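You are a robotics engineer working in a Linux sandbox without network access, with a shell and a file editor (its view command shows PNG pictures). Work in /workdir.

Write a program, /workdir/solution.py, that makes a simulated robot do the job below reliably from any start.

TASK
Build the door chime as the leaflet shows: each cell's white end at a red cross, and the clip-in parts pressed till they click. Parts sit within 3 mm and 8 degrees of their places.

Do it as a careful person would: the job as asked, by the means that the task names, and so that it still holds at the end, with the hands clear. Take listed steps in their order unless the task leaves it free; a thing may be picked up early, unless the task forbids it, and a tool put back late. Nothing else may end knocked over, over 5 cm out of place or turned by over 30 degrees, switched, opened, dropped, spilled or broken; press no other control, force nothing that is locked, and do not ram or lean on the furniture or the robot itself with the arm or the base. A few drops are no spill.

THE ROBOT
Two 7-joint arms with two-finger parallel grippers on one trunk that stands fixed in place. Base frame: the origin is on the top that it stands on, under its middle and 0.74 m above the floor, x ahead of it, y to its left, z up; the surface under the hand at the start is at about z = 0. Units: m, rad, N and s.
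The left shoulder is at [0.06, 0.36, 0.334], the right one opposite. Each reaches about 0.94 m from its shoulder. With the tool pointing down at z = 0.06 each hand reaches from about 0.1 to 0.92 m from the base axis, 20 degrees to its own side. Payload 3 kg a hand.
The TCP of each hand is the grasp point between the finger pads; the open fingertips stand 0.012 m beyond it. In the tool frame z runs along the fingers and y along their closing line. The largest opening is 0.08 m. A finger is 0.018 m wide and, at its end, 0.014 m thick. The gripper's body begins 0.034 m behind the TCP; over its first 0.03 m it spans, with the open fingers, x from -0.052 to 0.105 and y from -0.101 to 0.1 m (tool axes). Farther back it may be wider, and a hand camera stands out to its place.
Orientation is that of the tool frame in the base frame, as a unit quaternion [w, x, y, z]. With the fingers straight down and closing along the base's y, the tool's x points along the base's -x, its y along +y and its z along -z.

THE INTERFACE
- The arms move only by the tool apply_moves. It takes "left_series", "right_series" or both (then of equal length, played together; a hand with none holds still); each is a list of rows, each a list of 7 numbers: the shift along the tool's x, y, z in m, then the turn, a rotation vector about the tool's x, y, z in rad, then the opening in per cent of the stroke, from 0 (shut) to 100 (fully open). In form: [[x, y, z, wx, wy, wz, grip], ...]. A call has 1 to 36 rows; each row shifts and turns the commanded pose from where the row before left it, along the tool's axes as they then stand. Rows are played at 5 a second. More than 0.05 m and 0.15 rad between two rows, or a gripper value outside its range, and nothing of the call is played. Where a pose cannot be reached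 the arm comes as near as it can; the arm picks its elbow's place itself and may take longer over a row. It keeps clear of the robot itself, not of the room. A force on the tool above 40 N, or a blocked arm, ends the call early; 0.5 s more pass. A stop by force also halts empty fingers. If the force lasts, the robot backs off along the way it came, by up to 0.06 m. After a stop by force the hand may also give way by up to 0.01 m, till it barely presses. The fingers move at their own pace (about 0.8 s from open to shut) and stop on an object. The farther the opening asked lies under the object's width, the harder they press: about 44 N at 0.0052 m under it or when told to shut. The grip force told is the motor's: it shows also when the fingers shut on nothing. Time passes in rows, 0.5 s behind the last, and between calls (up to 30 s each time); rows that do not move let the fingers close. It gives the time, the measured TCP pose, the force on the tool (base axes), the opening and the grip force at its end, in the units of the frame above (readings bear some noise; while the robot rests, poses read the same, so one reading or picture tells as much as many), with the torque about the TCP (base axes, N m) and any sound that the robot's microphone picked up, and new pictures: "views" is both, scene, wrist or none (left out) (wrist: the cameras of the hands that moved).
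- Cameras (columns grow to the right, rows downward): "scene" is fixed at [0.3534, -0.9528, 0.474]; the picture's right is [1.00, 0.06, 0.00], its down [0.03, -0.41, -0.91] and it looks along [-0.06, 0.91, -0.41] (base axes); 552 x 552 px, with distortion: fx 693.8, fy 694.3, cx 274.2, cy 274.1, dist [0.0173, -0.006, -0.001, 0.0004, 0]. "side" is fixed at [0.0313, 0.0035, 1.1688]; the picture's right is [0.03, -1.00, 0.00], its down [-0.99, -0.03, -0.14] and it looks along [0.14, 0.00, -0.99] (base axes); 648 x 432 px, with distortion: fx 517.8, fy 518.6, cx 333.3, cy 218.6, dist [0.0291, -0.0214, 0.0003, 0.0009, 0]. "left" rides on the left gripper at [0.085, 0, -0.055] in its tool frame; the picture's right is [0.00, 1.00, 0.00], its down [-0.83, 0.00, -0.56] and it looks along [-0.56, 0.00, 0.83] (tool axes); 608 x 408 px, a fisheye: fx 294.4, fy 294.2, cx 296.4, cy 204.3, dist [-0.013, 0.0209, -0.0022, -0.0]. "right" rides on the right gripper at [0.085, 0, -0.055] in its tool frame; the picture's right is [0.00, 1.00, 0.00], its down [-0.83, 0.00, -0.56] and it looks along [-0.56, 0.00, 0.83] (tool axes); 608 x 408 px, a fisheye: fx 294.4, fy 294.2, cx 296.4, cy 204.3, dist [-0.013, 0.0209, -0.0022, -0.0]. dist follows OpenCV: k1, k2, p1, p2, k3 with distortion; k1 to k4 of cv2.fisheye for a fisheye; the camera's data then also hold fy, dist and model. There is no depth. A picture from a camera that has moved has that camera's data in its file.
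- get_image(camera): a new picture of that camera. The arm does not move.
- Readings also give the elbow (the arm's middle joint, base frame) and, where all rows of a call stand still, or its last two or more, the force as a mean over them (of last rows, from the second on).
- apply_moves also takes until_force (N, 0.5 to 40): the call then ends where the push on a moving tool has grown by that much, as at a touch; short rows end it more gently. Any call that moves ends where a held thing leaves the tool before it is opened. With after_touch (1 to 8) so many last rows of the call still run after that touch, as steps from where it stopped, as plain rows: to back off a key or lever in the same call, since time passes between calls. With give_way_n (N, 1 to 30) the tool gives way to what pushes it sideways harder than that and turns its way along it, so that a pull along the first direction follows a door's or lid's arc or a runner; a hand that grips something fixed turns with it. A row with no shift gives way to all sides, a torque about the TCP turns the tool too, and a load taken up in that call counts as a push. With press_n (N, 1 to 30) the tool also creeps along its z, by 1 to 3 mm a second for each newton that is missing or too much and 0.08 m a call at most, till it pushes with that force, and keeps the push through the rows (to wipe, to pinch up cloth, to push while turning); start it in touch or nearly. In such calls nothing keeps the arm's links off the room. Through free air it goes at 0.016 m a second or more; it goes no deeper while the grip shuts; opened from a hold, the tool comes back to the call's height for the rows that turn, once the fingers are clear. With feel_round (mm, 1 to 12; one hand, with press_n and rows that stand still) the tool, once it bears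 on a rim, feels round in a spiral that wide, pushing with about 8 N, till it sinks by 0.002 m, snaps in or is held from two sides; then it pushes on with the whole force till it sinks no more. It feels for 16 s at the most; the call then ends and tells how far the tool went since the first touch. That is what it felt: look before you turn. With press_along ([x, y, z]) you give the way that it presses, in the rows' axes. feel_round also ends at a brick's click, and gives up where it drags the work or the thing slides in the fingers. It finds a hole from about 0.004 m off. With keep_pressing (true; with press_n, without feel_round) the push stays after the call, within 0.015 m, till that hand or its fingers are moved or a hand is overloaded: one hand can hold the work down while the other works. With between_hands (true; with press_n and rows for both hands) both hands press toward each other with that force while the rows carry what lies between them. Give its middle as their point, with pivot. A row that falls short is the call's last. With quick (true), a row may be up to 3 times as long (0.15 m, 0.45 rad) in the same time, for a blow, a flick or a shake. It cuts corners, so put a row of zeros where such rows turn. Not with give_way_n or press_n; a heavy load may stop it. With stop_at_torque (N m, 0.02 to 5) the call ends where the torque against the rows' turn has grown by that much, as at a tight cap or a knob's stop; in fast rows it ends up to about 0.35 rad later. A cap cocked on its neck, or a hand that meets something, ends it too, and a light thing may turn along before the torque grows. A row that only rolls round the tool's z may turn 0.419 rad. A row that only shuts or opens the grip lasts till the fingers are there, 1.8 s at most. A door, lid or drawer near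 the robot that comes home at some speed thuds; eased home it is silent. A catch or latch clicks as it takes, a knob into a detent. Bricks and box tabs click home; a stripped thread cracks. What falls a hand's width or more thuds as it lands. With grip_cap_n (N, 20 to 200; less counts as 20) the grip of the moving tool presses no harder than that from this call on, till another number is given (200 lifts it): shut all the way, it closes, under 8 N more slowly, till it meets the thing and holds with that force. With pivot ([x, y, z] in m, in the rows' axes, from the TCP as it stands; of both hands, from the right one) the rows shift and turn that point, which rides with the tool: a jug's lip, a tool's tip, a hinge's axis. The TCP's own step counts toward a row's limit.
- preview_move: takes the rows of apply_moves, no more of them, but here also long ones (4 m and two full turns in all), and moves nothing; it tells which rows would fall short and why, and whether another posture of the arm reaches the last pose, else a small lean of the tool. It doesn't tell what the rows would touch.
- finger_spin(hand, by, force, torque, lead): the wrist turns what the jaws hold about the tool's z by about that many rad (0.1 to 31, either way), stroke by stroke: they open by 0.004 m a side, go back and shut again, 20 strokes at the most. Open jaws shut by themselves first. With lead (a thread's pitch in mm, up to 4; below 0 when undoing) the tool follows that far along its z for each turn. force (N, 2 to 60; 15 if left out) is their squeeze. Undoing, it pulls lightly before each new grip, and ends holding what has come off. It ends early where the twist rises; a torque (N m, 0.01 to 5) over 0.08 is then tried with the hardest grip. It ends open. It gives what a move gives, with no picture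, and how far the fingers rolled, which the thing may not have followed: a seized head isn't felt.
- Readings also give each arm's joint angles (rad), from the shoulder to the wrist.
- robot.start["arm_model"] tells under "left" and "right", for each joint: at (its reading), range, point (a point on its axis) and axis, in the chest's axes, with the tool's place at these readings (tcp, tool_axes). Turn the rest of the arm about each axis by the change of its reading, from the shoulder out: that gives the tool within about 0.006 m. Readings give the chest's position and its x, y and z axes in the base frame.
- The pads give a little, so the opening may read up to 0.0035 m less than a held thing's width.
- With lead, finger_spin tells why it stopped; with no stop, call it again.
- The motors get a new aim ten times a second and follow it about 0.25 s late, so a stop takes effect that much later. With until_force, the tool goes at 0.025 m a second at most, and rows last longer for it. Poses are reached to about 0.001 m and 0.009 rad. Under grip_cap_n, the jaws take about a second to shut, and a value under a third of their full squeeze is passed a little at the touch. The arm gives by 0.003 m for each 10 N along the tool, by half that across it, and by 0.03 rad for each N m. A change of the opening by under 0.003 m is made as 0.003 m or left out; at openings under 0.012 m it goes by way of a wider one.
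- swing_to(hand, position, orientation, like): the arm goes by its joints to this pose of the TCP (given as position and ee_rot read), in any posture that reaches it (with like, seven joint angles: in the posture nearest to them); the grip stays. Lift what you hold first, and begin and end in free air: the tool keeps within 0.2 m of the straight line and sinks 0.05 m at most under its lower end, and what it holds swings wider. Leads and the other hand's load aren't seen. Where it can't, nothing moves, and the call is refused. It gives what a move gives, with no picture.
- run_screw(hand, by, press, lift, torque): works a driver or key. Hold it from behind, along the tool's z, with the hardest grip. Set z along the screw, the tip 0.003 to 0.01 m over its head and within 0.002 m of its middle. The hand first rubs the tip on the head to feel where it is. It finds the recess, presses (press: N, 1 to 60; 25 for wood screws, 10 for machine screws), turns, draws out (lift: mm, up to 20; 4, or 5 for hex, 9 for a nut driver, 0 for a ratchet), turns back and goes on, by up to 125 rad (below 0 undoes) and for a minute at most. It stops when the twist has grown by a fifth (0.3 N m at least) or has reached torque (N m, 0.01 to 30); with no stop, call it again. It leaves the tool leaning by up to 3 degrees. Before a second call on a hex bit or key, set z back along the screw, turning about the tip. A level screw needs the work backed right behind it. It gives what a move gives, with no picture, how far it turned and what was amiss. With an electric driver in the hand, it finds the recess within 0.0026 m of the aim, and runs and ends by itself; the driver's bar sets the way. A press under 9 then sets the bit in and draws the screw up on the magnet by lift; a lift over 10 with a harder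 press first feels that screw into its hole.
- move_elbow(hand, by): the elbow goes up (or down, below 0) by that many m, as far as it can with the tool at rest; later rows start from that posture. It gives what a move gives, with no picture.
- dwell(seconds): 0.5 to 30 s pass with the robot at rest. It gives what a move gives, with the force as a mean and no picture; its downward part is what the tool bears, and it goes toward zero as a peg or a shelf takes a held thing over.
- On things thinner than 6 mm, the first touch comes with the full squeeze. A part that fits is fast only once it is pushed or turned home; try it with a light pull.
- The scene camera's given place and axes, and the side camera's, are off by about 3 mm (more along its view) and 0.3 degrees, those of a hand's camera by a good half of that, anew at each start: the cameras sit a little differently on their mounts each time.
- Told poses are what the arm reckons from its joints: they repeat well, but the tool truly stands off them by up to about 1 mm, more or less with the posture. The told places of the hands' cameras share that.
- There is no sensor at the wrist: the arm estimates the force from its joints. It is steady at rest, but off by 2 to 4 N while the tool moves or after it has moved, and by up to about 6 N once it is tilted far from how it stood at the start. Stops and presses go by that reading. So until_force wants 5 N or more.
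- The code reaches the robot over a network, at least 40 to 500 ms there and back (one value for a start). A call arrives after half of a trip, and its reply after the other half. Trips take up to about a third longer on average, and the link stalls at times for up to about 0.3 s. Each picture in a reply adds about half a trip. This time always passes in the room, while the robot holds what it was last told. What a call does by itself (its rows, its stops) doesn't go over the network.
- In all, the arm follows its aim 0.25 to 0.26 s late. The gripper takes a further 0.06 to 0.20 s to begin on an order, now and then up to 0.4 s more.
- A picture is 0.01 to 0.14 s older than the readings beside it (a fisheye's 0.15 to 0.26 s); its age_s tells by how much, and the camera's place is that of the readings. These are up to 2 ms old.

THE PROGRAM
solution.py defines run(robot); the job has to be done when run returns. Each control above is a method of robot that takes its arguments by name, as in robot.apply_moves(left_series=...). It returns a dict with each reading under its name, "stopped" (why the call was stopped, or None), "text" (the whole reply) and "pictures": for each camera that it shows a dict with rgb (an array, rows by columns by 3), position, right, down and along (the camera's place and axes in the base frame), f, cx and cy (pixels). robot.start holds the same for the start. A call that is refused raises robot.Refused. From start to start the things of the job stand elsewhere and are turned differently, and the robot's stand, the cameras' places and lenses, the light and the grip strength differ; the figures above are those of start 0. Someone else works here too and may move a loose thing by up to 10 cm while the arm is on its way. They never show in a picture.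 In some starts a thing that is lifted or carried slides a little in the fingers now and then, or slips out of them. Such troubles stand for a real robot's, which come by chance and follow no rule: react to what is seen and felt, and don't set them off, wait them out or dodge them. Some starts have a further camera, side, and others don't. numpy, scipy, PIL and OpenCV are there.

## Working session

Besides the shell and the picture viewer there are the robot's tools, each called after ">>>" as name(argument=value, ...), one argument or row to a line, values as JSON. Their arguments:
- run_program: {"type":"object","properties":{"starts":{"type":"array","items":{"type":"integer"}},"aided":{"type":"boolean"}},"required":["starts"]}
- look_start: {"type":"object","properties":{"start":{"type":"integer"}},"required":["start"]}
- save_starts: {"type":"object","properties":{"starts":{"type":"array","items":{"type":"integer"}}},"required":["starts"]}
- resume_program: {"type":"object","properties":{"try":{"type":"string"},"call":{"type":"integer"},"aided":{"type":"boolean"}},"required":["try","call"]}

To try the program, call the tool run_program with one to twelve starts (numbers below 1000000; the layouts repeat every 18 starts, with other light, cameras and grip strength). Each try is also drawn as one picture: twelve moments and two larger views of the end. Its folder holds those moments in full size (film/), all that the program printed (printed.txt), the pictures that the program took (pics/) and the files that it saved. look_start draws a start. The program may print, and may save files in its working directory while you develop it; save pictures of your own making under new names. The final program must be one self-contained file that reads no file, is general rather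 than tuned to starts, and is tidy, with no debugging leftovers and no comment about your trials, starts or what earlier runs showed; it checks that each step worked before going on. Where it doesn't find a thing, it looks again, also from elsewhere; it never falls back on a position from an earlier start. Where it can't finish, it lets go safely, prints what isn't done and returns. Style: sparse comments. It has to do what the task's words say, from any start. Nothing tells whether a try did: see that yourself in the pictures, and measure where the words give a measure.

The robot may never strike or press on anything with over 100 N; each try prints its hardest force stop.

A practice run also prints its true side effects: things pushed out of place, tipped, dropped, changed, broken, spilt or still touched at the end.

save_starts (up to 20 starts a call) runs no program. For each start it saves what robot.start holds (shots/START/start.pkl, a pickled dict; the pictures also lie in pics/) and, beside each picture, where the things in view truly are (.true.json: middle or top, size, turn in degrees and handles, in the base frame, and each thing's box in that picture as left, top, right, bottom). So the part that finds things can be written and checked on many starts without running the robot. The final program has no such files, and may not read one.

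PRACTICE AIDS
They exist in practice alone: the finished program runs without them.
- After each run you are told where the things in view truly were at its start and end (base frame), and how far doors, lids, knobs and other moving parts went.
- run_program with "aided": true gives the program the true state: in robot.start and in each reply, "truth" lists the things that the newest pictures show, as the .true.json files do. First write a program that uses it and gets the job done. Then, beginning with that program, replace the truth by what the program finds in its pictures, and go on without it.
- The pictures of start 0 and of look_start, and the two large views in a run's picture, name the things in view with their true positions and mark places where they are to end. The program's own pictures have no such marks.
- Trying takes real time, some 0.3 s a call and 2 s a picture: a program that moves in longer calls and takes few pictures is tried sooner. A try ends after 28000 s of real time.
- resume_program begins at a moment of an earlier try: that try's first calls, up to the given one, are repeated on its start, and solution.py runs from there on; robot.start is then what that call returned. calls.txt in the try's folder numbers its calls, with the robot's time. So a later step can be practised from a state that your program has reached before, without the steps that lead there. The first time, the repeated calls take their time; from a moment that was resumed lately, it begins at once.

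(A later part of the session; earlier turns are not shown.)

```bash
cd /workdir && export OMP_NUM_THREADS=1 && python - <<'E'
from ed import sub
sub('g_grips.py',"""class Grip:
    \"\"\"A pose of the tool in a part's frame, the part's axis between the pads, its width there, and how far to open for it.\"\"\"

    def __init__(self, kind, pose, across, opening):
        self.pose, self.across, self.shut = pose, across, squared(kind, pose, across)
        self.width, self.opening = 2 * kind.body @ np.abs(across), min(opening, 0.08)
""","""def span(kind, across, axes):
    \"\"\"The opening at which pads that stand askew to a part first meet it.\"\"\"
    x, y, z = np.abs(across @ axes)
    return 2 * kind.body @ np.abs(across) / y + 0.018 * x + 0.008 * z


class Grip:
    \"\"\"A pose of the tool in a part's frame, the part's axis between the pads, its width there, and how far to open for it.\"\"\"

    def __init__(self, kind, pose, across, opening):
        self.pose, self.across, self.shut = pose, across, squared(kind, pose, across)
        self.width, self.span, self.opening = 2 * kind.body @ np.abs(across), span(kind, across, pose[:3, :3]), min(opening, 0.08)
""")
sub('g_grips.py',"""    half, slant = kind.body @ np.abs(across), across @ axes[:, 1]
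    width = 2 * half / slant + 0.018 * abs(across @ axes[:, 0]) + 0.008 * abs(across @ axes[:, 2])
""","""    half, slant, width = kind.body @ np.abs(across), across @ axes[:, 1], span(kind, across, axes)
""")
sub('j_work.py',"< arm.width < grip.width + 1.5 * MM:","< arm.width < grip.span + 1.5 * MM:")
sub('j_work.py',"""        part.in_hand = part.shown = inverse(squared(part.kind, inverse(part.pose) @ arm.pose, grip.across))
""","""        hold = inverse(part.pose) @ arm.pose
        part.in_hand = part.shown = inverse(squared(part.kind, hold, grip.across) if arm.width < grip.width + 2 * MM else hold)
""")
E
for s in 57 61; do echo == $s; W=200 ./lg.sh runs/022_start$s/log.txt | grep -v "^ *[0-9.]* *\. swing" | awk '/move cell/{f=1} /inspect strap/{f=0} f' | grep -v "touch r\|at part\|width" | sed 's/; the commanded pose is now the measured one//' | cut -c1-130 | head -70; done
```

```text
== 57
 270.5 move cell right (471.9 -283.2 16.9 mm) (0 0 1) -> (367.8 -64.2 7.0 mm) (0 0 1) True
 272.1 locate [1.3 -0.1 -0.0 mm | 0.0 -0.0 0.6 deg] 0.86   [v035] r
 276.7 hold [0.1 0.6 0.0 mm | -0.0 0.0 0.2 deg] 0.673
 279.9 hold [0.2 -0.0 0.0 mm | 0.0 -0.0 -0.1 deg] 0.929   [v037] r
 279.9 plate [-0.9 -1.3 -0.2 mm | 0.0 0.0 -0.1 deg] 0.872
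 284.5 push 15 [0.7 0.3 7.8 mm | -0.9 0.1 -0.2 deg] False
 285.7 hold [-0.6 0.1 -0.0 mm | -0.0 -0.0 -0.0 deg] 0.963   [v038] r
 285.7 plate [-0.1 0.1 -0.6 mm | 0.0 0.0 -0.1 deg] 0.863
 289.9 push 15 [0.2 1.2 -0.4 mm | 0.3 -0.3 -0.0 deg] False
 292.1 locate [-0.7 -0.2 -0.0 mm | -0.0 0.0 -0.4 deg] 0.881   [v039] r
 293.9 inspect cell <cell (0 0 1) 0.853 0.129 1 False>   [v040] r
 293.9 move cell right (472.6 -197.0 16.9 mm) (0 0 1) -> (324.5 -65.2 7.0 mm) (0 0 1) True
 297.8 locate [0.2 -0.3 -0.0 mm | 0.0 -0.0 -0.1 deg] 0.89   [v041] r
 302.5 hold [0.4 0.6 0.0 mm | 0.0 0.0 0.1 deg] 0.683
 308.2 hold [0.4 -0.0 0.0 mm | 0.0 0.0 -0.1 deg] 0.911   [v043] r
 308.2 plate [-0.8 0.4 -0.1 mm | 0.0 -0.0 0.1 deg] 0.895
 312.2 push 15 [-0.2 0.8 8.6 mm | 0.2 0.2 -0.0 deg] False
 313.4 hold [-0.5 0.1 -0.0 mm | -0.0 -0.0 0.0 deg] 0.923   [v044] r
 313.4 plate [-0.1 0.2 0.2 mm | 0.0 -0.0 -0.1 deg] 0.826
 316.5 push 15 [0.1 -0.0 8.3 mm | -0.1 -0.3 -0.1 deg] False
 317.7 hold [0.0 -0.0 0.0 mm | 0.0 0.0 0.0 deg] 0.941   [v045] r
 317.7 plate [-0.3 0.1 -0.1 mm | 0.0 -0.0 0.1 deg] 0.826
 321.1 push 15 [1.1 0.3 7.9 mm | 0.3 -0.2 -0.1 deg] False
 322.3 hold [-0.1 0.1 -0.0 mm | -0.0 -0.0 0.0 deg] 0.912   [v046] r
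 322.3 plate [0.4 -0.2 -0.1 mm | 0.0 -0.0 0.0 deg] 0.825
 326.2 push 15 [0.6 -0.0 7.8 mm | 0.3 0.1 -0.1 deg] False
 327.4 hold [-0.0 0.0 0.0 mm | -0.0 0.0 0.0 deg] 0.901   [v047] r
 327.4 plate [0.2 0.0 0.1 mm | 0.0 -0.0 0.0 deg] 0.812
 330.9 push 15 [0.1 0.2 7.7 mm | 0.3 -0.5 -0.0 deg] False
 332.1 hold [0.1 0.0 -0.0 mm | 0.0 -0.0 0.0 deg] 0.922   [v048] r
 332.1 plate [0.0 0.3 -0.1 mm | 0.0 -0.0 0.1 deg] 0.847
 334.6 push 15 [-0.2 0.4 17.0 mm | 0.1 0.1 -0.1 deg] False
 335.8 PRINT the cell does not go into its place; trying again   [v049] r
 345.0 put [0.1 0.0 0.1 mm | -0.0 -0.1 -0.0 deg]   [v050] r
 354.1 inspect cell <cell (0 0 1) 0.937 0.129 1 False>   [v052] r
 354.1 move cell left (472.9 -197.7 16.9 mm) (0 0 1) -> (324.1 -64.4 7.0 mm) (0 0 1) True
 372.0 locate [-2.3 -0.5 0.0 mm | 0.0 0.0 -0.2 deg] 0.903   [v053] l
 376.9 hold [-1.2 0.8 -0.0 mm | -0.0 0.0 0.1 deg] 0.665
 382.8 hold [0.8 -0.1 0.0 mm | 0.0 -0.0 -0.1 deg] 0.846   [v055] l
 382.8 plate [-0.7 -0.7 0.2 mm | -0.0 0.0 -0.3 deg] 0.799
 388.5 push 15 [0.2 -0.3 -0.5 mm | -0.6 -0.2 0.3 deg] False
 390.2 locate [1.0 0.2 0.0 mm | -0.0 -0.0 0.0 deg] 0.739   [v056] l
== 61
 297.6 move cell right (472.5 -297.0 16.9 mm) (0 0 1) -> (366.5 -164.7 7.0 mm) (0 0 1) True
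 302.8 locate [-1.0 0.1 -0.0 mm | 0.0 -0.0 -0.8 deg] 0.914   [v037] r
 307.9 hold [-0.2 0.2 -0.0 mm | 0.0 -0.0 0.0 deg] 0.626
 311.3 hold [0.2 -0.0 0.0 mm | 0.0 0.0 -0.0 deg] 0.93   [v039] r
 311.3 plate [0.7 0.3 0.3 mm | -0.0 -0.0 0.1 deg] 0.817
 315.2    stop: stopped in row 12 (right hand): the force on the tool passed its limit at 40 N (the readings are from after the st
 315.2 push 15 [0.1 -0.2 8.5 mm | 0.0 -0.0 -0.1 deg] False
 316.6 hold [-0.2 0.0 -0.0 mm | -0.0 -0.0 0.0 deg] 0.961   [v040] r
 316.6 plate [-0.7 0.3 0.1 mm | -0.0 -0.0 0.0 deg] 0.852
 321.1 push 15 [0.3 0.5 0.1 mm | 0.1 -0.0 -0.2 deg] False
 323.1 locate [-0.5 0.2 0.0 mm | 0.0 0.0 -0.1 deg] 0.838   [v041] r
 325.5 inspect cell <cell (0 0 1) 0.925 0.134 1 False>   [v042] r
 325.5 move cell right (471.8 -382.3 16.9 mm) (0 0 1) -> (324.7 -163.8 7.0 mm) (0 0 1) True
 327.3 locate [-0.5 -0.5 -0.0 mm | 0.0 -0.0 -0.2 deg] 0.871   [v043] r
 332.9 hold [0.1 0.2 -0.0 mm | -0.0 -0.0 0.1 deg] 0.666
 347.4 hold [0.4 -0.0 0.0 mm | 0.0 0.0 -0.1 deg] 1   [v045] r
 347.4 plate [-0.8 0.5 0.5 mm | 0.0 0.0 -0.2 deg] 0.789
 352.6 push 15 [1.4 0.4 8.5 mm | 0.2 0.1 0.1 deg] False
 353.9 hold [-0.3 0.0 -0.0 mm | -0.0 -0.0 0.0 deg] 0.961   [v046] r
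 353.9 plate [1.2 -0.6 0.6 mm | 0.0 0.0 0.0 deg] 0.807
 358.5 push 15 [0.2 0.9 8.4 mm | 0.2 0.1 -0.0 deg] False
 359.9 hold [0.1 0.0 0.0 mm | 0.0 0.0 -0.0 deg] 0.947   [v047] r
 359.9 plate [-0.2 0.2 0.8 mm | 0.0 0.0 0.0 deg] 0.791
 363.5 push 15 [1.1 0.8 8.4 mm | 0.1 -0.3 -0.0 deg] False
 364.9 hold [-0.0 -0.0 -0.0 mm | -0.0 -0.0 0.0 deg] 0.962   [v048] r
 364.9 plate [-0.0 0.1 0.7 mm | 0.0 0.0 0.1 deg] 0.828
 368.3 push 15 [1.2 0.4 8.7 mm | 0.0 0.2 -0.2 deg] False
 369.7 hold [0.1 -0.0 0.0 mm | 0.0 0.0 -0.0 deg] 0.947   [v049] r
 369.7 plate [0.3 -0.2 0.5 mm | 0.0 0.0 -0.1 deg] 0.814
 373.2 push 15 [0.4 0.8 8.3 mm | -0.0 -0.2 -0.1 deg] False
 374.6 hold [0.1 0.0 -0.0 mm | -0.0 -0.0 0.0 deg] 0.981   [v050] r
 374.6 plate [-0.2 0.2 0.8 mm | 0.0 0.0 0.0 deg] 0.836
 378.2 push 15 [0.4 0.7 8.5 mm | 0.2 0.1 0.3 deg] False
 379.6 PRINT the cell does not go into its place; trying again   [v051] r
 390.3 put [-0.1 0.2 0.3 mm | 0.1 -0.1 -0.1 deg]   [v052] r
 398.9 inspect cell <cell (0 0 1) 0.924 0.156 1 False>   [v054] r
 398.9 move cell right (470.5 -383.0 16.9 mm) (0 0 1) -> (324.9 -163.7 7.0 mm) (0 0 1) True
 405.6 locate [2.2 0.1 -0.0 mm | 0.0 0.0 1.1 deg] 0.948   [v055] r
 410.8 hold [-0.1 -0.3 -0.0 mm | -0.0 -0.0 0.0 deg] 0.935
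 417.0 hold [0.2 -0.0 -0.0 mm | -0.0 -0.0 0.1 deg] 0.913   [v057] r
 417.0 plate [0.1 -0.3 -0.1 mm | -0.0 -0.0 -0.1 deg] 0.812
 422.4 push 15 [0.4 0.1 -0.4 mm | -0.0 -0.1 -0.0 deg] False
 424.3 locate [-0.7 0.4 0.0 mm | -0.0 -0.0 0.1 deg] 0.89   [v058] r
```

```bash
cd /workdir && cat > x.py <<'E'
import glob,re,collections
out=collections.defaultdict(list)
for d in sorted(glob.glob('runs/022_*')):
    L=open(d+'/log.txt').read().split('\n'); cur=None
    for i,l in enumerate(L):
        m=re.search(r' move (.*) (left|right) \(.*(True|False)$',l)
        if m:
            cur=[] if m[3]=='True' else None
            if cur is not None: out[m[1]].append((d[-2:]+m[2][0],cur))
        m=re.search(r' (push (\d+)|bar down) \[(\S+) (\S+) (\S+) mm.*?(True|False)?$',l)
        if m and cur is not None: cur.append(('%s:'%m[2] if m[2] not in('15',None) else '')+m[5]+('*' if m[6]=='True' else ''))
for k,v in out.items():
    print(k); print('   '+' | '.join(s+' '+' '.join(c) for s,c in v if c))
E
python x.py
```

```text
coil
   54r 1.1 26:-0.4* | 54r 1.3 26:0.0* | 55r 0.5 26:-0.6* | 55l -0.2* | 56r 0.4* | 56r 1.4 26:-0.0* | 57r 1.1 26:1.1 37:-1.3* | 57l 1.2 26:-0.2* | 59r 0.9 26:-0.7* | 59l 1.1 26:-0.1* | 61r 1.0 26:-0.4* | 61r 1.3 26:-0.2* | 62r 1.3 26:-0.3* | 62r -0.4* | 65r 0.2* | 65r -0.0* | 66r 1.3 26:-0.3* | 66r 1.7 26:1.4 37:-0.2* | 68r 1.1 26:-0.2* | 68r 1.3 26:-0.1* | 70r 0.2* | 70l 1.2 26:-0.6* | 71r 1.3 26:1.2 37:-2.1* | 71r 1.6 26:-0.3*
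terminal block
   54l -0.1* | 55l 1.2 26:1.5 37:-0.2* | 56r 1.7* | 57r 1.5 26:1.7 37:-0.1* | 59r 1.2 26:0.0* | 61l 1.0* | 62r 1.4 26:-0.0* | 65r 1.6 26:-0.1* | 66r 1.4 26:0.0* | 68r 0.9 26:-0.2 37:0.1 0.3 26:0.4 37:0.4 40:0.4 | 70r 1.3 26:-0.1* | 71r 1.5 26:0.0*
cell
   54r 7.8 7.8 -0.2 | 54l -0.4 | 55l -0.2 | 55l 7.2 7.1 -0.5 | 56r 0.0 | 56r 0.1 | 57r 7.8 -0.4 | 57r 8.6 8.3 7.9 7.8 7.7 17.0 | 57l -0.5 | 59l 8.0 8.3 7.9 7.8 8.2 -0.2 | 59l 7.5 -0.5 | 61r 8.5 0.1 | 61r 8.5 8.4 8.4 8.7 8.3 8.5 | 61r -0.4 | 62r -0.5 | 62r -0.6 | 65r 0.0 | 65r 8.2 8.2 -0.4 | 66r 8.2 -0.1 | 66r 8.0 8.1 -0.4 | 68r 7.9 0.1 | 68r 7.9 7.7 -0.2 | 70r -0.2 | 70r -0.1 | 71r -0.1 | 71r 8.5 8.5 0.4
strap
   54l 1.0 26:-0.3* | 55l 0.4 26:-0.8* | 56r 0.9 26:-0.3* | 57l 7.7 7.7 0.8 26:-0.5* | 59l 2.4 26:1.1* | 61l 1.0 26:-0.2* | 62r -0.5* | 65r 7.6 -0.1* | 66r -0.5* | 68r 7.4 1.0 26:-0.4* | 70l 0.9 26:-0.3* | 71l 1.9 26:1.0*
long resonator
   54l 2.8 1.3 26:0.9* | 55l -0.1* | 56r 4.1 1.1 26:-0.1* | 57l 1.4 26:0.1* | 59l 3.2 1.3 26:0.1* | 61r 1.4 26:0.3* | 62r 0.9 26:-0.2* | 65l 0.7 26:-0.5* | 66r 0.9 26:-0.3* | 68l 1.2 26:0.1* | 70l 1.2 26:0.0* | 71l 0.2*
short resonator
   54r 1.3 26:0.2* | 55l -0.3* | 56r 3.8 1.8 26:0.7* | 57l 4.3 1.4 26:0.3* | 59l 4.1 0.2* | 61l 3.9 0.8* | 62l 3.2 1.4 26:0.4* | 65l 0.9 26:-0.5* | 66r 3.7 1.3 26:0.2* | 68l 4.7 3.9 1.2 26:0.0* | 70r 4.3 1.2 26:0.1* | 71l 4.4 0.9*
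bar mount
   54r 0.1* | 54l 1.3 26:0.5* | 54l 1.3 26:0.0* | 54r 1.0 26:-0.2* | 55r 1.6 26:1.6 37:0.1* | 55l 1.5 26:0.5* | 55l 2.7 1.3 26:1.2 37:0.3* | 55l 1.6 26:0.5* | 56r 3.6 1.5 26:0.3* | 56r 3.9 0.6* | 56r 3.7 1.6 26:0.6* | 56l 1.4 26:0.2* | 57l 3.6 1.5 26:1.6 37:0.4* | 57l 1.2 26:-0.2* | 57r 1.2 26:0.0* | 57r 3.6 1.0 26:-0.3* | 59r 4.4 | 61l 4.5 1.5 26:1.4 37:0.4* | 61l 1.4 26:0.2* | 61l 3.9 1.4 26:1.6 37:0.5* | 61l 1.3 26:1.3 37:0.1* | 62l 3.8 1.7 26:0.8* | 62l 1.5 26:-0.1* | 62r 4.8 4.5 5.0 4.8 1.2 26:-0.2* | 62r 1.3 26:1.5 37:-0.0* | 65l 1.1 26:-0.2* | 65l 3.9 1.7 26:0.6* | 65r 4.4 1.0 26:0.0* | 65l 3.8 1.6 26:0.2* | 66l 1.6 26:0.2* | 66l 3.6 1.5 26:0.8* | 66r 1.1 26:1.4 37:0.1* | 66l 3.4 0.4* | 68l 3.8 0.1* | 68r -0.1* | 68l 1.4 26:-0.0* | 68l 1.3 26:0.3* | 70r 5.2 1.2* | 70l -0.2* | 70l 1.4 26:-0.1* | 70r 3.9 1.4 26:0.3* | 71l 5.0 4.0 1.7 26:1.6 37:0.5* | 71l 1.5 26:0.3* | 71l -1.1 26:-2.4* | 71r 1.2 26:0.1*
long tone bar
   54r 5.8 -0.1 0.0 | 55l 5.7 1.4 26:1.4 37:-0.1 0.3 | 56l 6.0 0.4 0.4 | 57l 5.4 0.3 0.1 | 61r 6.1 -0.3 0.2 | 62l 5.9 0.3 0.1 | 65l 5.6 0.5 0.5 | 66l 6.7 0.5 0.3 | 68l 6.6 0.1 0.2 | 71l 6.1 0.4 0.6
short tone bar
   54l 6.0 0.1 0.3 | 55l 6.4 0.2 0.2 | 56l 6.7 0.4 0.5 | 57l 6.3 0.2 0.3 | 61l 6.0 0.0 0.1 | 62l 6.1 0.2 0.2 | 65l 9.4 6.3 0.4 0.5 | 66l 6.3 0.5 0.3 | 68l 5.9 -0.2 0.0 | 71l 5.5 0.4 0.5
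```

```bash
cd /workdir; wc -l src/*; cat build.sh; cat src/f_move.py
```

```text
   133 src/a_geom.py
   123 src/b_models.py
   239 src/c_view.py
   114 src/c_wfind.py
   160 src/c_xchart.py
    83 src/d_arm.py
   119 src/e_room.py
   277 src/f_move.py
   109 src/g_grips.py
   194 src/h_bench.py
    84 src/i_plan.py
   531 src/j_work.py
  2166 total
#!/bin/bash
# build.sh [extra files]: joins the sources (and an experiment) into solution.py
cat src/*.py "$@" > solution.py; python -m py_compile solution.py && wc -l solution.py


# ---------------------------------------------------------------- moving an arm

BERTH = 0.028
HOME = np.array([0, -0.45, 0, -2.35, 0, 1.9, 0])


class Trouble(Exception):
    """A step did not go as planned."""


def line(start, end, step=0.015, turn=0.07, extra_roll=0.0, bulge=(0, 0, 0), ease=False):
    """Poses from start (left out) to end; the roll about the tool's z may go the long way round."""
    *_, z, w = Rotation.from_matrix(start[:3, :3].T @ end[:3, :3]).as_quat(canonical=True)
    roll = 2 * np.arctan2(z, w) + extra_roll
    lean = Rotation.from_matrix(start[:3, :3].T @ end[:3, :3] @ rot(-roll * EZ)).as_rotvec()
    shift = end[:3, 3] - start[:3, 3]
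    length = max((np.linalg.norm(shift) + 4 * np.linalg.norm(bulge)) / step, np.hypot(np.linalg.norm(lean), roll) / turn)
    count = int(length * (1.6 if ease else 1)) + 1
    shares = np.arange(1, count + 1) / count
    if ease:
        shares = (1 - np.cos(np.pi * shares)) / 2
    poses = np.tile(np.eye(4), (count, 1, 1))
    poses[:, :3, :3] = start[:3, :3] @ rot(np.outer(shares, lean)) @ rot(np.outer(shares, roll * EZ))
    poses[:, :3, 3] = start[:3, 3] + np.outer(shares, shift) + np.outer(4 * shares * (1 - shares), bulge)
    return poses


def trace(room, starts, poses, hand, jump=0.3):
    """Follows the poses from each posture, as the robot's controller does; tells how many poses each one gets through."""
    chain, angles, path = room.chain, starts, []
    for pose in poses:
        angles = chain.follow(angles, pose)
        path.append(angles)
    path = np.stack(path, 1)
    slack = np.minimum(room.slack, chain.slack(starts) - 0.01)[:, None]
    least = np.minimum(0, room.arm_gaps(starts, hand) - MM)[:, None].repeat(len(poses), 1)
    fine = (chain.slack(path) > slack) & (np.abs(np.diff(path, axis=1, prepend=starts[:, None])).max(2) < jump)
    fine = np.logical_and.accumulate(fine, 1)
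    if fine.any():
        fine[fine] = np.all(room.arm_gaps(path[fine], hand) > least[fine], 1)
    return path, np.logical_and.accumulate(fine, 1).sum(1)


def way_clear(room, start, way, length, boxes):
    """Poses along that way, as far as the boxes touch nothing and end no more hemmed in than they began."""
    poses = line(start, shifted(start, length * way))
    first, *gaps = room.tool_gaps(np.concatenate([start[None], poses]), boxes)
    gaps = np.array(gaps[:np.argmin(np.r_[gaps, -1] > min(0, first - MM))])
    return poses[:np.max(np.flatnonzero(gaps > min(0.025, first - MM)), initial=-1) + 1]


def entries(room, goal, rise, hand, near=HOME, easy=False, every=3):
    """Postures in the open from which the arm can go to the rise above the goal, and straight down to it.

    easy: only such as are neither twisted nor close to the robot itself, and only if there are several."""
    chain = room.chain
    angles = chain.postures(goal)
    angles = angles[(chain.slack(angles) > room.slack + 0.04) & ~(easy & (twist(angles) > 0))]
    if not len(angles) or (easy and hand.carried(goal[None]).gaps(TRUNK).min() < BERTH + 5 * MM):
        return []
    hover = shifted(goal, rise * EZ)
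    upward = line(goal, hover)
    if room.tool_gaps(upward, hand).min() <= 0:
        return []
    poses = np.concatenate([upward, way_clear(room, hover, way_out(hover), 0.09, hand)])
    gaps = room.arm_gaps(angles, hand)
    costs = (np.abs(angles - near) + np.abs(angles - HOME) * [1, 0, 2, 0, 1, 0, 0.3]).sum(1)
    costs -= 8 * np.minimum(chain.slack(angles), 0.3) + 80 * np.minimum(gaps, (0.04, 0.06)).sum(1)
    roomy = np.all(gaps > (6 * MM, BERTH), 1) & (twist(angles) <= 0)
    for chosen in [roomy, ~roomy & (gaps.min(1) > 0)][:2 - easy]:
        starts = angles[chosen][np.argsort(costs[chosen])[::every]]
        if len(starts):
            paths, counts = trace(room, starts, poses, hand, 0.15)
            enough = max(len(upward), counts.max() - 2)
            ends = [path[count - 1] for path, count in zip(paths, counts) if count >= enough and not (easy and twist(path[count - 1]) > 0)]
            if len(ends) > easy:
                return ends
    return []


def joint_route(room, start, goals, hand, load, random, direct=True):
    """Postures to swing through, found by growing trees from both ends."""
    chain, goals = room.chain, goals[::len(goals) // 6 + 1]
    ends = np.array([start, goals[0]])
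    gaps = np.r_[room.tool_gaps(chain.links(ends)[:, 7], load).min(), room.arm_gaps(ends, hand).min(0)]
    margin, *least = np.min([(0.03, 0.01, BERTH + 0.01), 0.8 * gaps, gaps - 2 * MM], 0)

    def free(first, second):
        path = np.linspace(first, second, int(np.abs(second - first).max() / 0.05) + 2)
        return np.all(room.arm_gaps(path, hand) > least) and room.tool_gaps(chain.links(path)[:, 7], load).min() > margin

    for goal in goals[:3 * direct]:
        if free(start, goal):
            return [goal]
    trees = [[[start]], [[goal] for goal in goals]]
    for attempt in range(1000):
        side = attempt % 2
        branch = trees[side][int(random.random() ** 2 * len(trees[side]))]
        aim = np.where(random.random(7) < 0.5, HOME, trees[1 - side][0][0]) + random.normal(0, 0.4, 7)
        share = random.uniform(0, 0.7, 7) * (1 if attempt < 60 else random.uniform(0.1, 1))
        via = np.clip(branch[-1] + share * (aim - branch[-1]), chain.low + 0.1, chain.high - 0.1)
        if not free(branch[-1], via):
            continue
        trees[side].append(branch + [via])
        for other in sorted(trees[1 - side], key=lambda other: np.abs(other[-1] - via).max())[:2]:
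            if free(via, other[-1]):
                route = branch + [via] + other[::-1]
                return (route[::-1] if side else route)[1:]
    return None


class Arm:
    """One arm: its readings, its camera, and moves that keep clear of a room."""

    def __init__(self, robot, side):
        self.robot, self.side = robot, side
        self.chain = Chain(side, robot.start["arm_model"][side])
        self.mount = CAMERA
        self.parking = np.array([0.9 if side == "left" else -0.9, -0.45, 0, -2.2, 0, 1.75, 0])
        self.opening, self.held, self.clicked = 0.08, None, False
        self.random = np.random.default_rng(0)
        self.take(robot.start)

    def take(self, reply):
        def reading(name):
            return np.array(reply[f"{self.side}_{name}"], float)
        self.pose = frame(reading("position"), Rotation.from_quat(np.roll(reading("ee_rot"), -1)).as_matrix())
        self.angles, self.width = self.chain.angles(reading("joint angles")), float(reading("width"))
        heard = str(reply.get("heard"))
        self.clicked = (self.clicked or "snap" in heard or "click" in heard) and "pop" not in heard
        return reply

    def parked(self):
        return gap(self.pose, self.chain.links(self.parking)[7])[0] < 0.03

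    def strain(self, places):
        return np.abs(np.linalg.norm(places[..., :2] - self.chain.base[:2, 3], axis=-1) - 0.43)

    def boxes(self):
        """The hand, and the hand with what it holds."""
        hand = hand_boxes(max(self.width, self.opening))
        return hand, hand + Boxes.around(self.held.kind.shape.bounds, self.held.in_hand) if self.held else hand

    def series(self, poses):
        """The rows that take the tool through the poses."""
        grip = float(np.clip(self.opening / 0.08, 0, 1)) * 100
        steps = [step_between(np.eye(4), inverse(last) @ pose) for last, pose in zip([self.pose, *poses], poses)]
        return [[*step.round(6).tolist(), grip] for step in steps]

    def play(self, poses, look=False, **options):
        """Takes the tool through the poses, and stops where the robot stops it; look: with a picture at the end."""
        rows = self.series(list(poses) + look * [poses[-1]])
        for first in range(0, len(rows), 36):
            views = "wrist" if look and first + 36 >= len(rows) else "none"
            try:
                reply = self.take(self.robot.apply_moves(**{f"{self.side}_series": rows[first:first + 36]}, views=views, **options))
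            except self.robot.Refused as refusal:
                raise Trouble(f"the {self.side} arm cannot make that move: {refusal}") from None
            if reply["stopped"]:
                break
        return reply

    def glide(self, poses, look=False, **options):
        reply = self.play(poses, look, **options)
        if reply["stopped"]:
            raise Trouble(f"the {self.side} arm stopped: {reply['stopped']}")
        return self.view(reply) if look else None

    def view(self, reply):
        return View(reply["pictures"][self.side], self.pose, self.width, self.mount)

    def rise(self, height, opening=None, look=False):
        """Goes straight up, after the fingers have gone to that opening."""
        poses = list(line(self.pose, shifted(self.pose, height * EZ), 0.03, ease=True))
        if opening is not None:
            self.opening, poses = opening, [self.pose] + poses
        return self.glide(poses, look)

    def leave(self, opening):
        """Opens the fingers and draws them back along themselves."""
        self.opening = opening
        self.glide([self.pose, *line(self.pose, self.pose @ frame(-0.09 * EZ), 0.03, ease=True)])

    def draw_back(self):
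        """Goes up and then toward the shoulder, away from whatever stands at the back of the table."""
        high = shifted(self.pose, max(0.36 - self.pose[2, 3], 0) * EZ)
        inward = (self.chain.base[:3, 3] - high[:3, 3]) * [1, 1, 0]
        back = shifted(high, inward * np.clip((0.46 - high[0, 3]) / inward[0], 0, 1))
        self.glide([*line(self.pose, high, 0.03), *line(high, back, 0.04)])

    def swing(self, angles, stride=0.9):
        for posture in np.linspace(self.angles, angles, int(np.abs(angles - self.angles).max() / stride) + 2)[1:]:
            tool = self.chain.links(posture)[7]
            try:
                reply = self.take(self.robot.swing_to(
                    hand=self.side, position=tool[:3, 3].tolist(), like=self.chain.readings(posture),
                    orientation=np.roll(Rotation.from_matrix(tool[:3, :3]).as_quat(), 1).tolist()))
            except self.robot.Refused as refusal:
                note('   refused', self.side, self.angles.round(2).tolist(), posture.round(2).tolist(), refusal)
                return stride > 0.3 and self.swing(angles, stride / 2)
            if reply["stopped"]:
                raise Trouble(f"the {self.side} arm stopped: {reply['stopped']}")
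        return True

    def preview(self, poses):
        """What the robot itself says about going through the poses."""
        try:
            return self.robot.preview_move(**{f"{self.side}_series": self.series(poses)})["text"]
        except self.robot.Refused as refusal:
            return str(refusal)

    def straight_way(self, room, hover, goal):
        """Poses that lead to the hover without a change of posture, and leave the way down to the goal open."""
        hand, load = self.boxes()
        margin = min(0.015, 0.8 * room.tool_gaps(np.array([self.pose, hover]), load).min())
        outward = unit(((self.pose[:3, 3] + hover[:3, 3]) / 2 - self.chain.base[:3, 3]) * [1, 1, 0])
        for step, up, out in ((0.045, 0, 0), (0.02, 0, 0), (0.045, 0.04, 0), (0.045, 0.1, 0.04), (0.045, 0.05, 0.12)):
            for extra_roll in (0, 2 * np.pi, -2 * np.pi):
                poses = line(self.pose, hover, step, 3.1 * step, extra_roll, up * EZ + out * outward, ease=True)
                if len(poses) > 68 or room.tool_gaps(poses, load).min() <= margin:
                    continue
                whole = np.concatenate([poses, line(hover, goal)])
                (path,), (count,) = trace(room, self.angles[None], whole, hand)
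                if count < len(whole) or (twist(path).max() > 0.2 and gap(self.pose, hover)[0] > 0.11):
                    continue
                poses = poses[::-2][::-1]
                near_base = min(way_out(pose)[2] for pose in whole) < 1 or room.arm_gaps(path, hand)[:, 1].min() < BERTH
                if not near_base or "fall short" not in self.preview([*poses, goal]):
                    return poses
                note('   preview', self.preview([*poses, goal]))
        return None

    def back_off(self, room, length, way=EZ):
        """Goes that way as far as there is room, up to the length."""
        hand, load = self.boxes()
        poses = way_clear(room, self.pose, way, length, load)
        count = trace(room, self.angles[None], poses, hand)[1][0] if len(poses) > 1 else 0
        if count > 1:
            self.glide(line(self.pose, poses[count - 1], 0.03, ease=True))

    def swing_clear(self, room, goals):
        """Gets the tool into the open and swings to one of the postures; where the robot refuses that, by another route."""
        for level in (0.19, 0.3, 0.4, 0.4) if goals else ():
            if way_out(self.pose)[2] < 1:
                self.back_off(room, 0.1, way_out(self.pose))
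            self.back_off(room, np.clip(level - self.pose[2, 3], 0, 0.15))
            route = joint_route(room, self.angles, goals, *self.boxes(), self.random, direct=level < 0.4)
            if route and all(self.swing(posture) for posture in route):
                return
        raise Trouble(f"no way for the {self.side} arm")

    def travel(self, room, goal, rise=0.0):
        """Goes to a pose the rise above the goal, in a posture from which the goal can be reached; gives the view there."""
        hover = shifted(goal, rise * EZ)
        for attempt in range(4):
            way = self.straight_way(room, hover, goal)
            if way is None:
                postures = entries(room, goal, rise, self.boxes()[0], self.angles, every=1)
                self.swing_clear(room, postures[attempt * len(postures) // 4:])
                way = self.straight_way(room, hover, goal)
            if way is not None:
                view = self.glide(way, look=True, quick=True)
                if np.dot(gap(self.pose, hover), (1, 0.2)) < 0.012:
                    return view
        raise Trouble(f"no way for the {self.side} arm")

    def lower(self, goal, force=7.0, slowly=0.0):
        """Goes over the goal and down to it, the last stretch slowly, unless it meets something."""
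        height = self.pose[2, 3] - goal[2, 3]
        over, low = (shifted(goal, min(rest, height) * EZ) for rest in (max(height - 0.01, slowly), slowly))
        stretches = [(self.pose, over, 0.005), (over, low, 0.005), (low, goal, 0.0017)]
        poses = [pose for start, end, step in stretches if max(gap(start, end)) > 1e-5 for pose in line(start, end, step, 0.03)]
        reply = self.play(poses or [goal], until_force=force)
        if self.held and "left the tool" in str(reply["stopped"]):
            raise Trouble(f"the {self.held.kind.name} has slipped out of the fingers")
```

```bash
cd /workdir; cat src/d_arm.py src/e_room.py
```

```text
# ---------------------------------------------------------------- the arms' kinematics

LINKS = [frame((length, -np.sin(twist) * offset, np.cos(twist) * offset), rot(twist * EX)) for length, offset, twist in zip(
    (0, 0, 0, 0.0825, -0.0825, 0, 0.088), (0.334, 0, 0.316, 0, 0.384, 0, 0), np.array([0, -1, 1, 1, -1, 1, 1]) * np.pi / 2)]
FLANGE = frame((0, 0, 0.207), rot(np.pi * EZ))
ZERO = np.array([0, 0, 0, 0, 0, np.pi, 0])
STRETCHED = -0.65
DOWN = np.diag([-1.0, 1.0, -1.0])


def spun(angles):
    """Turns about z, as poses."""
    poses = np.zeros(np.shape(angles) + (4, 4)) + np.eye(4)
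    poses[..., 0, 0] = poses[..., 1, 1] = np.cos(angles)
    poses[..., 1, 0], poses[..., 0, 1] = np.sin(angles), -np.sin(angles)
    return poses


def twist(angles):
    """Above 0 where the elbow is swung far out or the wrist is turned over."""
    return (np.abs(angles[..., [1, 2, 4]]) - (1.5, 1.6, 1.8)).max(-1)


class Chain:
    """One arm's joints. Angles are those of the link table; readings() gives them as the robot counts them."""

    def __init__(self, side, model):
        mirror = 1 if side == "right" else -1
        self.base = frame((0.06, -0.36 * mirror, 0))
        self.signs = np.array([mirror, 1, mirror, -1, mirror, -1, mirror])
        self.low, self.high = np.sort(self.angles(np.transpose(model["range"])), 0)
        self.high[3] = STRETCHED

    def angles(self, readings):
        return ZERO + self.signs * np.asarray(readings)

    def readings(self, angles):
        return ((angles - ZERO) * self.signs).tolist()

    def links(self, angles):
        """The poses of the seven links and of the tool."""
        pose, poses, turns = self.base, [], spun(angles)
        for joint, link in enumerate(LINKS):
            pose = pose @ link @ turns[..., joint, :, :]
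            poses.append(pose)
        return np.stack(poses + [pose @ FLANGE], -3)

    def slack(self, angles):
        return np.minimum(angles - self.low, self.high - angles).min(-1)

    def postures(self, tool, count=72):
        """All postures that reach a pose of the tool, sampled over the last joint."""
        q7 = np.tile(np.linspace(self.low[6], self.high[6], count), 2)
        wrist = inverse(self.base) @ tool @ inverse(FLANGE) @ spun(-q7) @ inverse(LINKS[6])
        back = np.einsum("nij,ni->nj", wrist[:, :3, :3], LINKS[0][:3, 3] - wrist[:, :3, 3])
        upper, fore = np.hypot(0.316, 0.0825), np.hypot(0.384, 0.0825)
        with np.errstate(invalid="ignore"):
            inner = np.arccos((upper ** 2 + fore ** 2 - np.sum(back ** 2, 1)) / (2 * upper * fore))
            q4 = inner - np.pi - np.arctan2(0.0825, 0.316) - np.arctan2(0.0825, 0.384)
            forearm = LINKS[2] @ LINKS[3] @ spun(q4) @ LINKS[4]
            shoulder = -np.einsum("nij,ni->nj", forearm[:, :3, :3], forearm[:, :3, 3])
            q6 = np.arctan2(back[:, 0], back[:, 1]) + np.repeat([1, -1], count) * np.arccos(shoulder[:, 2] / np.hypot(*back.T[:2]))
        q6 = (q6 - self.low[5]) % (2 * np.pi) + self.low[5]
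        seen = np.einsum("nij,nj->ni", (LINKS[5] @ spun(q6))[:, :3, :3], back) * shoulder[:, :1]
        q5 = -np.arctan2(seen[:, 1], seen[:, 0])
        rest = LINKS[3] @ spun(q4) @ LINKS[4] @ spun(q5) @ LINKS[5] @ spun(q6)
        axes = wrist[:, :3, :3] @ rest[:, :3, :3].transpose(0, 2, 1)
        angles = np.vstack([np.c_[np.arctan2(way * axes[:, 1, 2], way * axes[:, 0, 2]), way * np.arccos(np.clip(axes[:, 2, 2], -1, 1)),
                                  np.arctan2(way * axes[:, 2, 1], -way * axes[:, 2, 0]), q4, q5, q6, q7] for way in (1, -1)])
        return angles[self.slack(angles) > 0]

    def follow(self, angles, tool):
        """The nearest postures that reach a pose close by."""
        for _ in range(3):
            poses = self.links(angles)
            here, axes = poses[:, 7], poses[:, :7, :3, 2]
            slopes = np.concatenate([np.cross(axes, here[:, None, :3, 3] - poses[:, :7, :3, 3]), axes], 2)
            miss = np.c_[tool[:3, 3] - here[:, :3, 3], 0.5 * np.cross(here[:, :3, :3], tool[None, :3, :3], axis=1).sum(2)]
            pull = np.linalg.solve(slopes.transpose(0, 2, 1) @ slopes + 1e-4 * np.eye(6), miss[..., None])
            angles = angles + (slopes @ pull)[..., 0]
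        return angles


# ---------------------------------------------------------------- keeping clear of things

class Boxes:
    """Oriented boxes: their centres, their axes (as rows) and their half sizes."""

    def __init__(self, centres, axes, halves):
        self.centres, self.axes, self.halves = centres, axes, halves

    @staticmethod
    def around(bounds, pose=np.eye(4), margin=0.0):
        bounds = np.array(bounds, float).reshape(-1, 2, 3)
        return Boxes(apply(pose, bounds.mean(1)), np.tile(pose[:3, :3].T, (len(bounds), 1, 1)), np.ptp(bounds, axis=1) / 2 + margin)

    def __add__(self, other):
        return Boxes(np.r_[self.centres, other.centres], np.r_[self.axes, other.axes], np.r_[self.halves, other.halves])

    def __getitem__(self, which):
        return Boxes(self.centres[which], self.axes[which], self.halves[which])

    def carried(self, poses):
        """The boxes at each of the poses, one set after the other."""
        turns = poses[:, :3, :3].transpose(0, 2, 1)
        return Boxes((self.centres @ turns + poses[:, None, :3, 3]).reshape(-1, 3),
                     (self.axes @ turns[:, None]).reshape(-1, 3, 3), np.tile(self.halves, (len(poses), 1)))

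    def distances(self, points):
        local = points @ self.axes.reshape(-1, 3).T - np.einsum("mij,mj->mi", self.axes, self.centres).ravel()
        return np.linalg.norm(np.maximum(np.abs(local).reshape(len(points), -1, 3) - self.halves, 0), axis=-1)

    def lowest(self, up=EZ):
        return self.centres @ up - np.sum(np.abs(self.axes @ up) * self.halves, 1)

    def gaps(self, other):
        """For each box, a lower bound on its distance from the other boxes, up to 4 cm."""
        gaps = np.full(len(self.centres), 0.04)
        near = other.distances(self.centres) - np.linalg.norm(self.halves, axis=1)[:, None] < 0.04
        mine, theirs = np.nonzero(near)
        a, b = self[mine], other[theirs]
        axes = np.concatenate([a.axes, b.axes, unit(np.cross(a.axes[:, :, None], b.axes[:, None]) + 1e-6).reshape(-1, 9, 3)], 1)
        reach = sum(np.abs(axes @ boxes.axes.transpose(0, 2, 1)) @ boxes.halves[..., None] for boxes in (a, b))
        np.minimum.at(gaps, mine, (np.abs(axes @ (b.centres - a.centres)[..., None]) - reach).max(1)[:, 0])
        return gaps


@functools.lru_cache(64)
def hand_boxes(opening):
    half = opening / 2 / MM
    bounds = [((-30, -104, -105), (30, 104, -34)), ((-52, -18, -82), (0, 18, -44)),
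              ((0, -20, -88), (75, 20, -55)), ((70, -22, -85), (99, 22, -49))]
    for side in (1, -1):
        for width, inner, outer, back, tip in ((9, 0, 14.2, 4, 12.3), (9.5, 0, 17, -3, 4), (11, 0, 22, -13, -3), (12, 3, 29, -34, -13)):
            bounds.append(((-width, side * (half + inner), back), (width, side * (half + outer), tip)))
    return Boxes.around(np.array(bounds) * MM)


# The arm as spheres: link (from the shoulder out), place on that link, radius.
SPHERES = np.array([
    (0, 0, -80, 0, 62), (0, 0, -30, 0, 62), (0, 0, 0, -120, 62), (0, 0, 0, -170, 62),
    (1, 0, 0, 30, 62), (1, 0, 0, 80, 62), (1, 0, -120, 0, 62), (1, 0, -170, 0, 62),
    (2, 0, 0, -60, 55), (2, 0, 0, -100, 62), (2, 80, 60, 0, 57), (2, 80, 20, 0, 57),
    (3, 0, 0, 20, 57), (3, 0, 0, 60, 57), (3, -80, 95, 0, 62), (3, -80, 60, 0, 57),
    (4, 0, 0, -220, 62), (4, 0, 50, -180, 52), (4, 0, 80, -130, 38), (4, 0, 88, -70, 38), (4, 0, 35, 0, 58), (4, 0, 75, 0, 58),
    (5, 0, 0, 0, 60), (5, 85, 30, 0, 52), (5, 85, -10, 0, 52), (6, 0, 0, 75, 48), (6, 42, 42, 80, 28), (6, 42, -42, 80, 28)])
SPHERE_LINKS, RADII = SPHERES[:, 0], SPHERES[:, 4] * MM


def column(place, radius, height):
    spoke = Boxes.around([((-radius, -0.414 * radius, 0), (radius, 0.414 * radius, height))])
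    return spoke.carried(np.array([frame(place, yawed(yaw)) for yaw in np.radians([0, 45, 90, 135])]))


TRUNK = Boxes.around([((-0.15, -0.028, 0.084), (0.066, 0.028, 0.1)), ((-0.025, -0.025, 0), (0.025, 0.025, 1.2))]
                     + [((-0.1, y - 0.095, 0), (0.075, y + 0.095, 0.06)) for y in (0.36, -0.36)])
TRUNK = sum([column((0.06, y, 0), *size) for y in (0.36, -0.36) for size in ((0.078, 0.06), (0.066, 0.14))], TRUNK + column((0, 0, 0), 0.047, 0.07))


def spheres(links):
    links = links[:, SPHERE_LINKS]
    return np.einsum("nsij,sj->nsi", links[..., :3, :3], SPHERES[:, 1:4] * MM) + links[..., :3, 3]


def way_out(pose):
    """The way in which a tool gets into the open: up, or away from an arm's base where it is close to one."""
    away = min((pose[:3, 3] - (0.06, y, pose[2, 3]) for y in (0.36, -0.36)), key=np.linalg.norm)
    return unit(unit(away) + 0.4 * EZ) if np.linalg.norm(away) < 0.23 and pose[2, 3] < 0.25 else EZ


class Room:
    """What one arm has to keep clear of: small things in detail and in bulk, large things, and the other arm.

    A plan keeps more in hand than the move needs: slack at the joints' ends, and spare room round the links."""

    def __init__(self, chain, detail, bulk, large, other_links, planning):
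        self.chain, self.other = chain, spheres(other_links[None])[0]
        self.slack, self.spare = (0.07, 0.01) if planning else (0.035, 0.006)
        large = large + TRUNK + hand_boxes(0.08)[:4].carried(other_links[None, 7])
        large = Boxes(large.centres, large.axes, large.halves + 5 * MM)
        self.detail, self.bulk = detail + large, bulk + large

    def tool_gaps(self, tools, boxes):
        boxes = boxes.carried(tools)
        return np.minimum(boxes.gaps(self.detail), boxes.lowest()).reshape(len(tools), -1).min(1)

    def arm_gaps(self, angles, hand):
        """For each posture, the spare room between the links and things, and between the arm and the robot itself."""
        links = self.chain.links(angles)
        centres, count = spheres(links), len(angles)
        outer, inner = SPHERE_LINKS >= 2, SPHERE_LINKS <= 1
        moving = centres[:, outer]
        things = np.minimum(self.bulk.distances(moving.reshape(-1, 3)).min(1).reshape(count, -1), moving[..., 2]) - RADII[outer]
        other = np.linalg.norm(centres[:, 4:, None] - self.other, axis=-1) - RADII[4:, None] - RADII - 0.01
        own = np.linalg.norm(centres[:, -10:, None] - centres[:, None, inner], axis=-1) - RADII[-10:, None] - RADII[inner]
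        around = np.concatenate([centres[:, inner], np.broadcast_to(self.other, centres.shape)], 1)
        local = (around - links[:, None, 7, :3, 3]) @ links[:, 7, :3, :3]
        tool = hand.distances(local.reshape(-1, 3)).min(1).reshape(count, -1) - np.r_[RADII[inner], RADII]
        robot = np.min([gaps.reshape(count, -1).min(1) for gaps in (other, own, tool)], 0)
        return np.c_[things.min(1), robot] - self.spare
```

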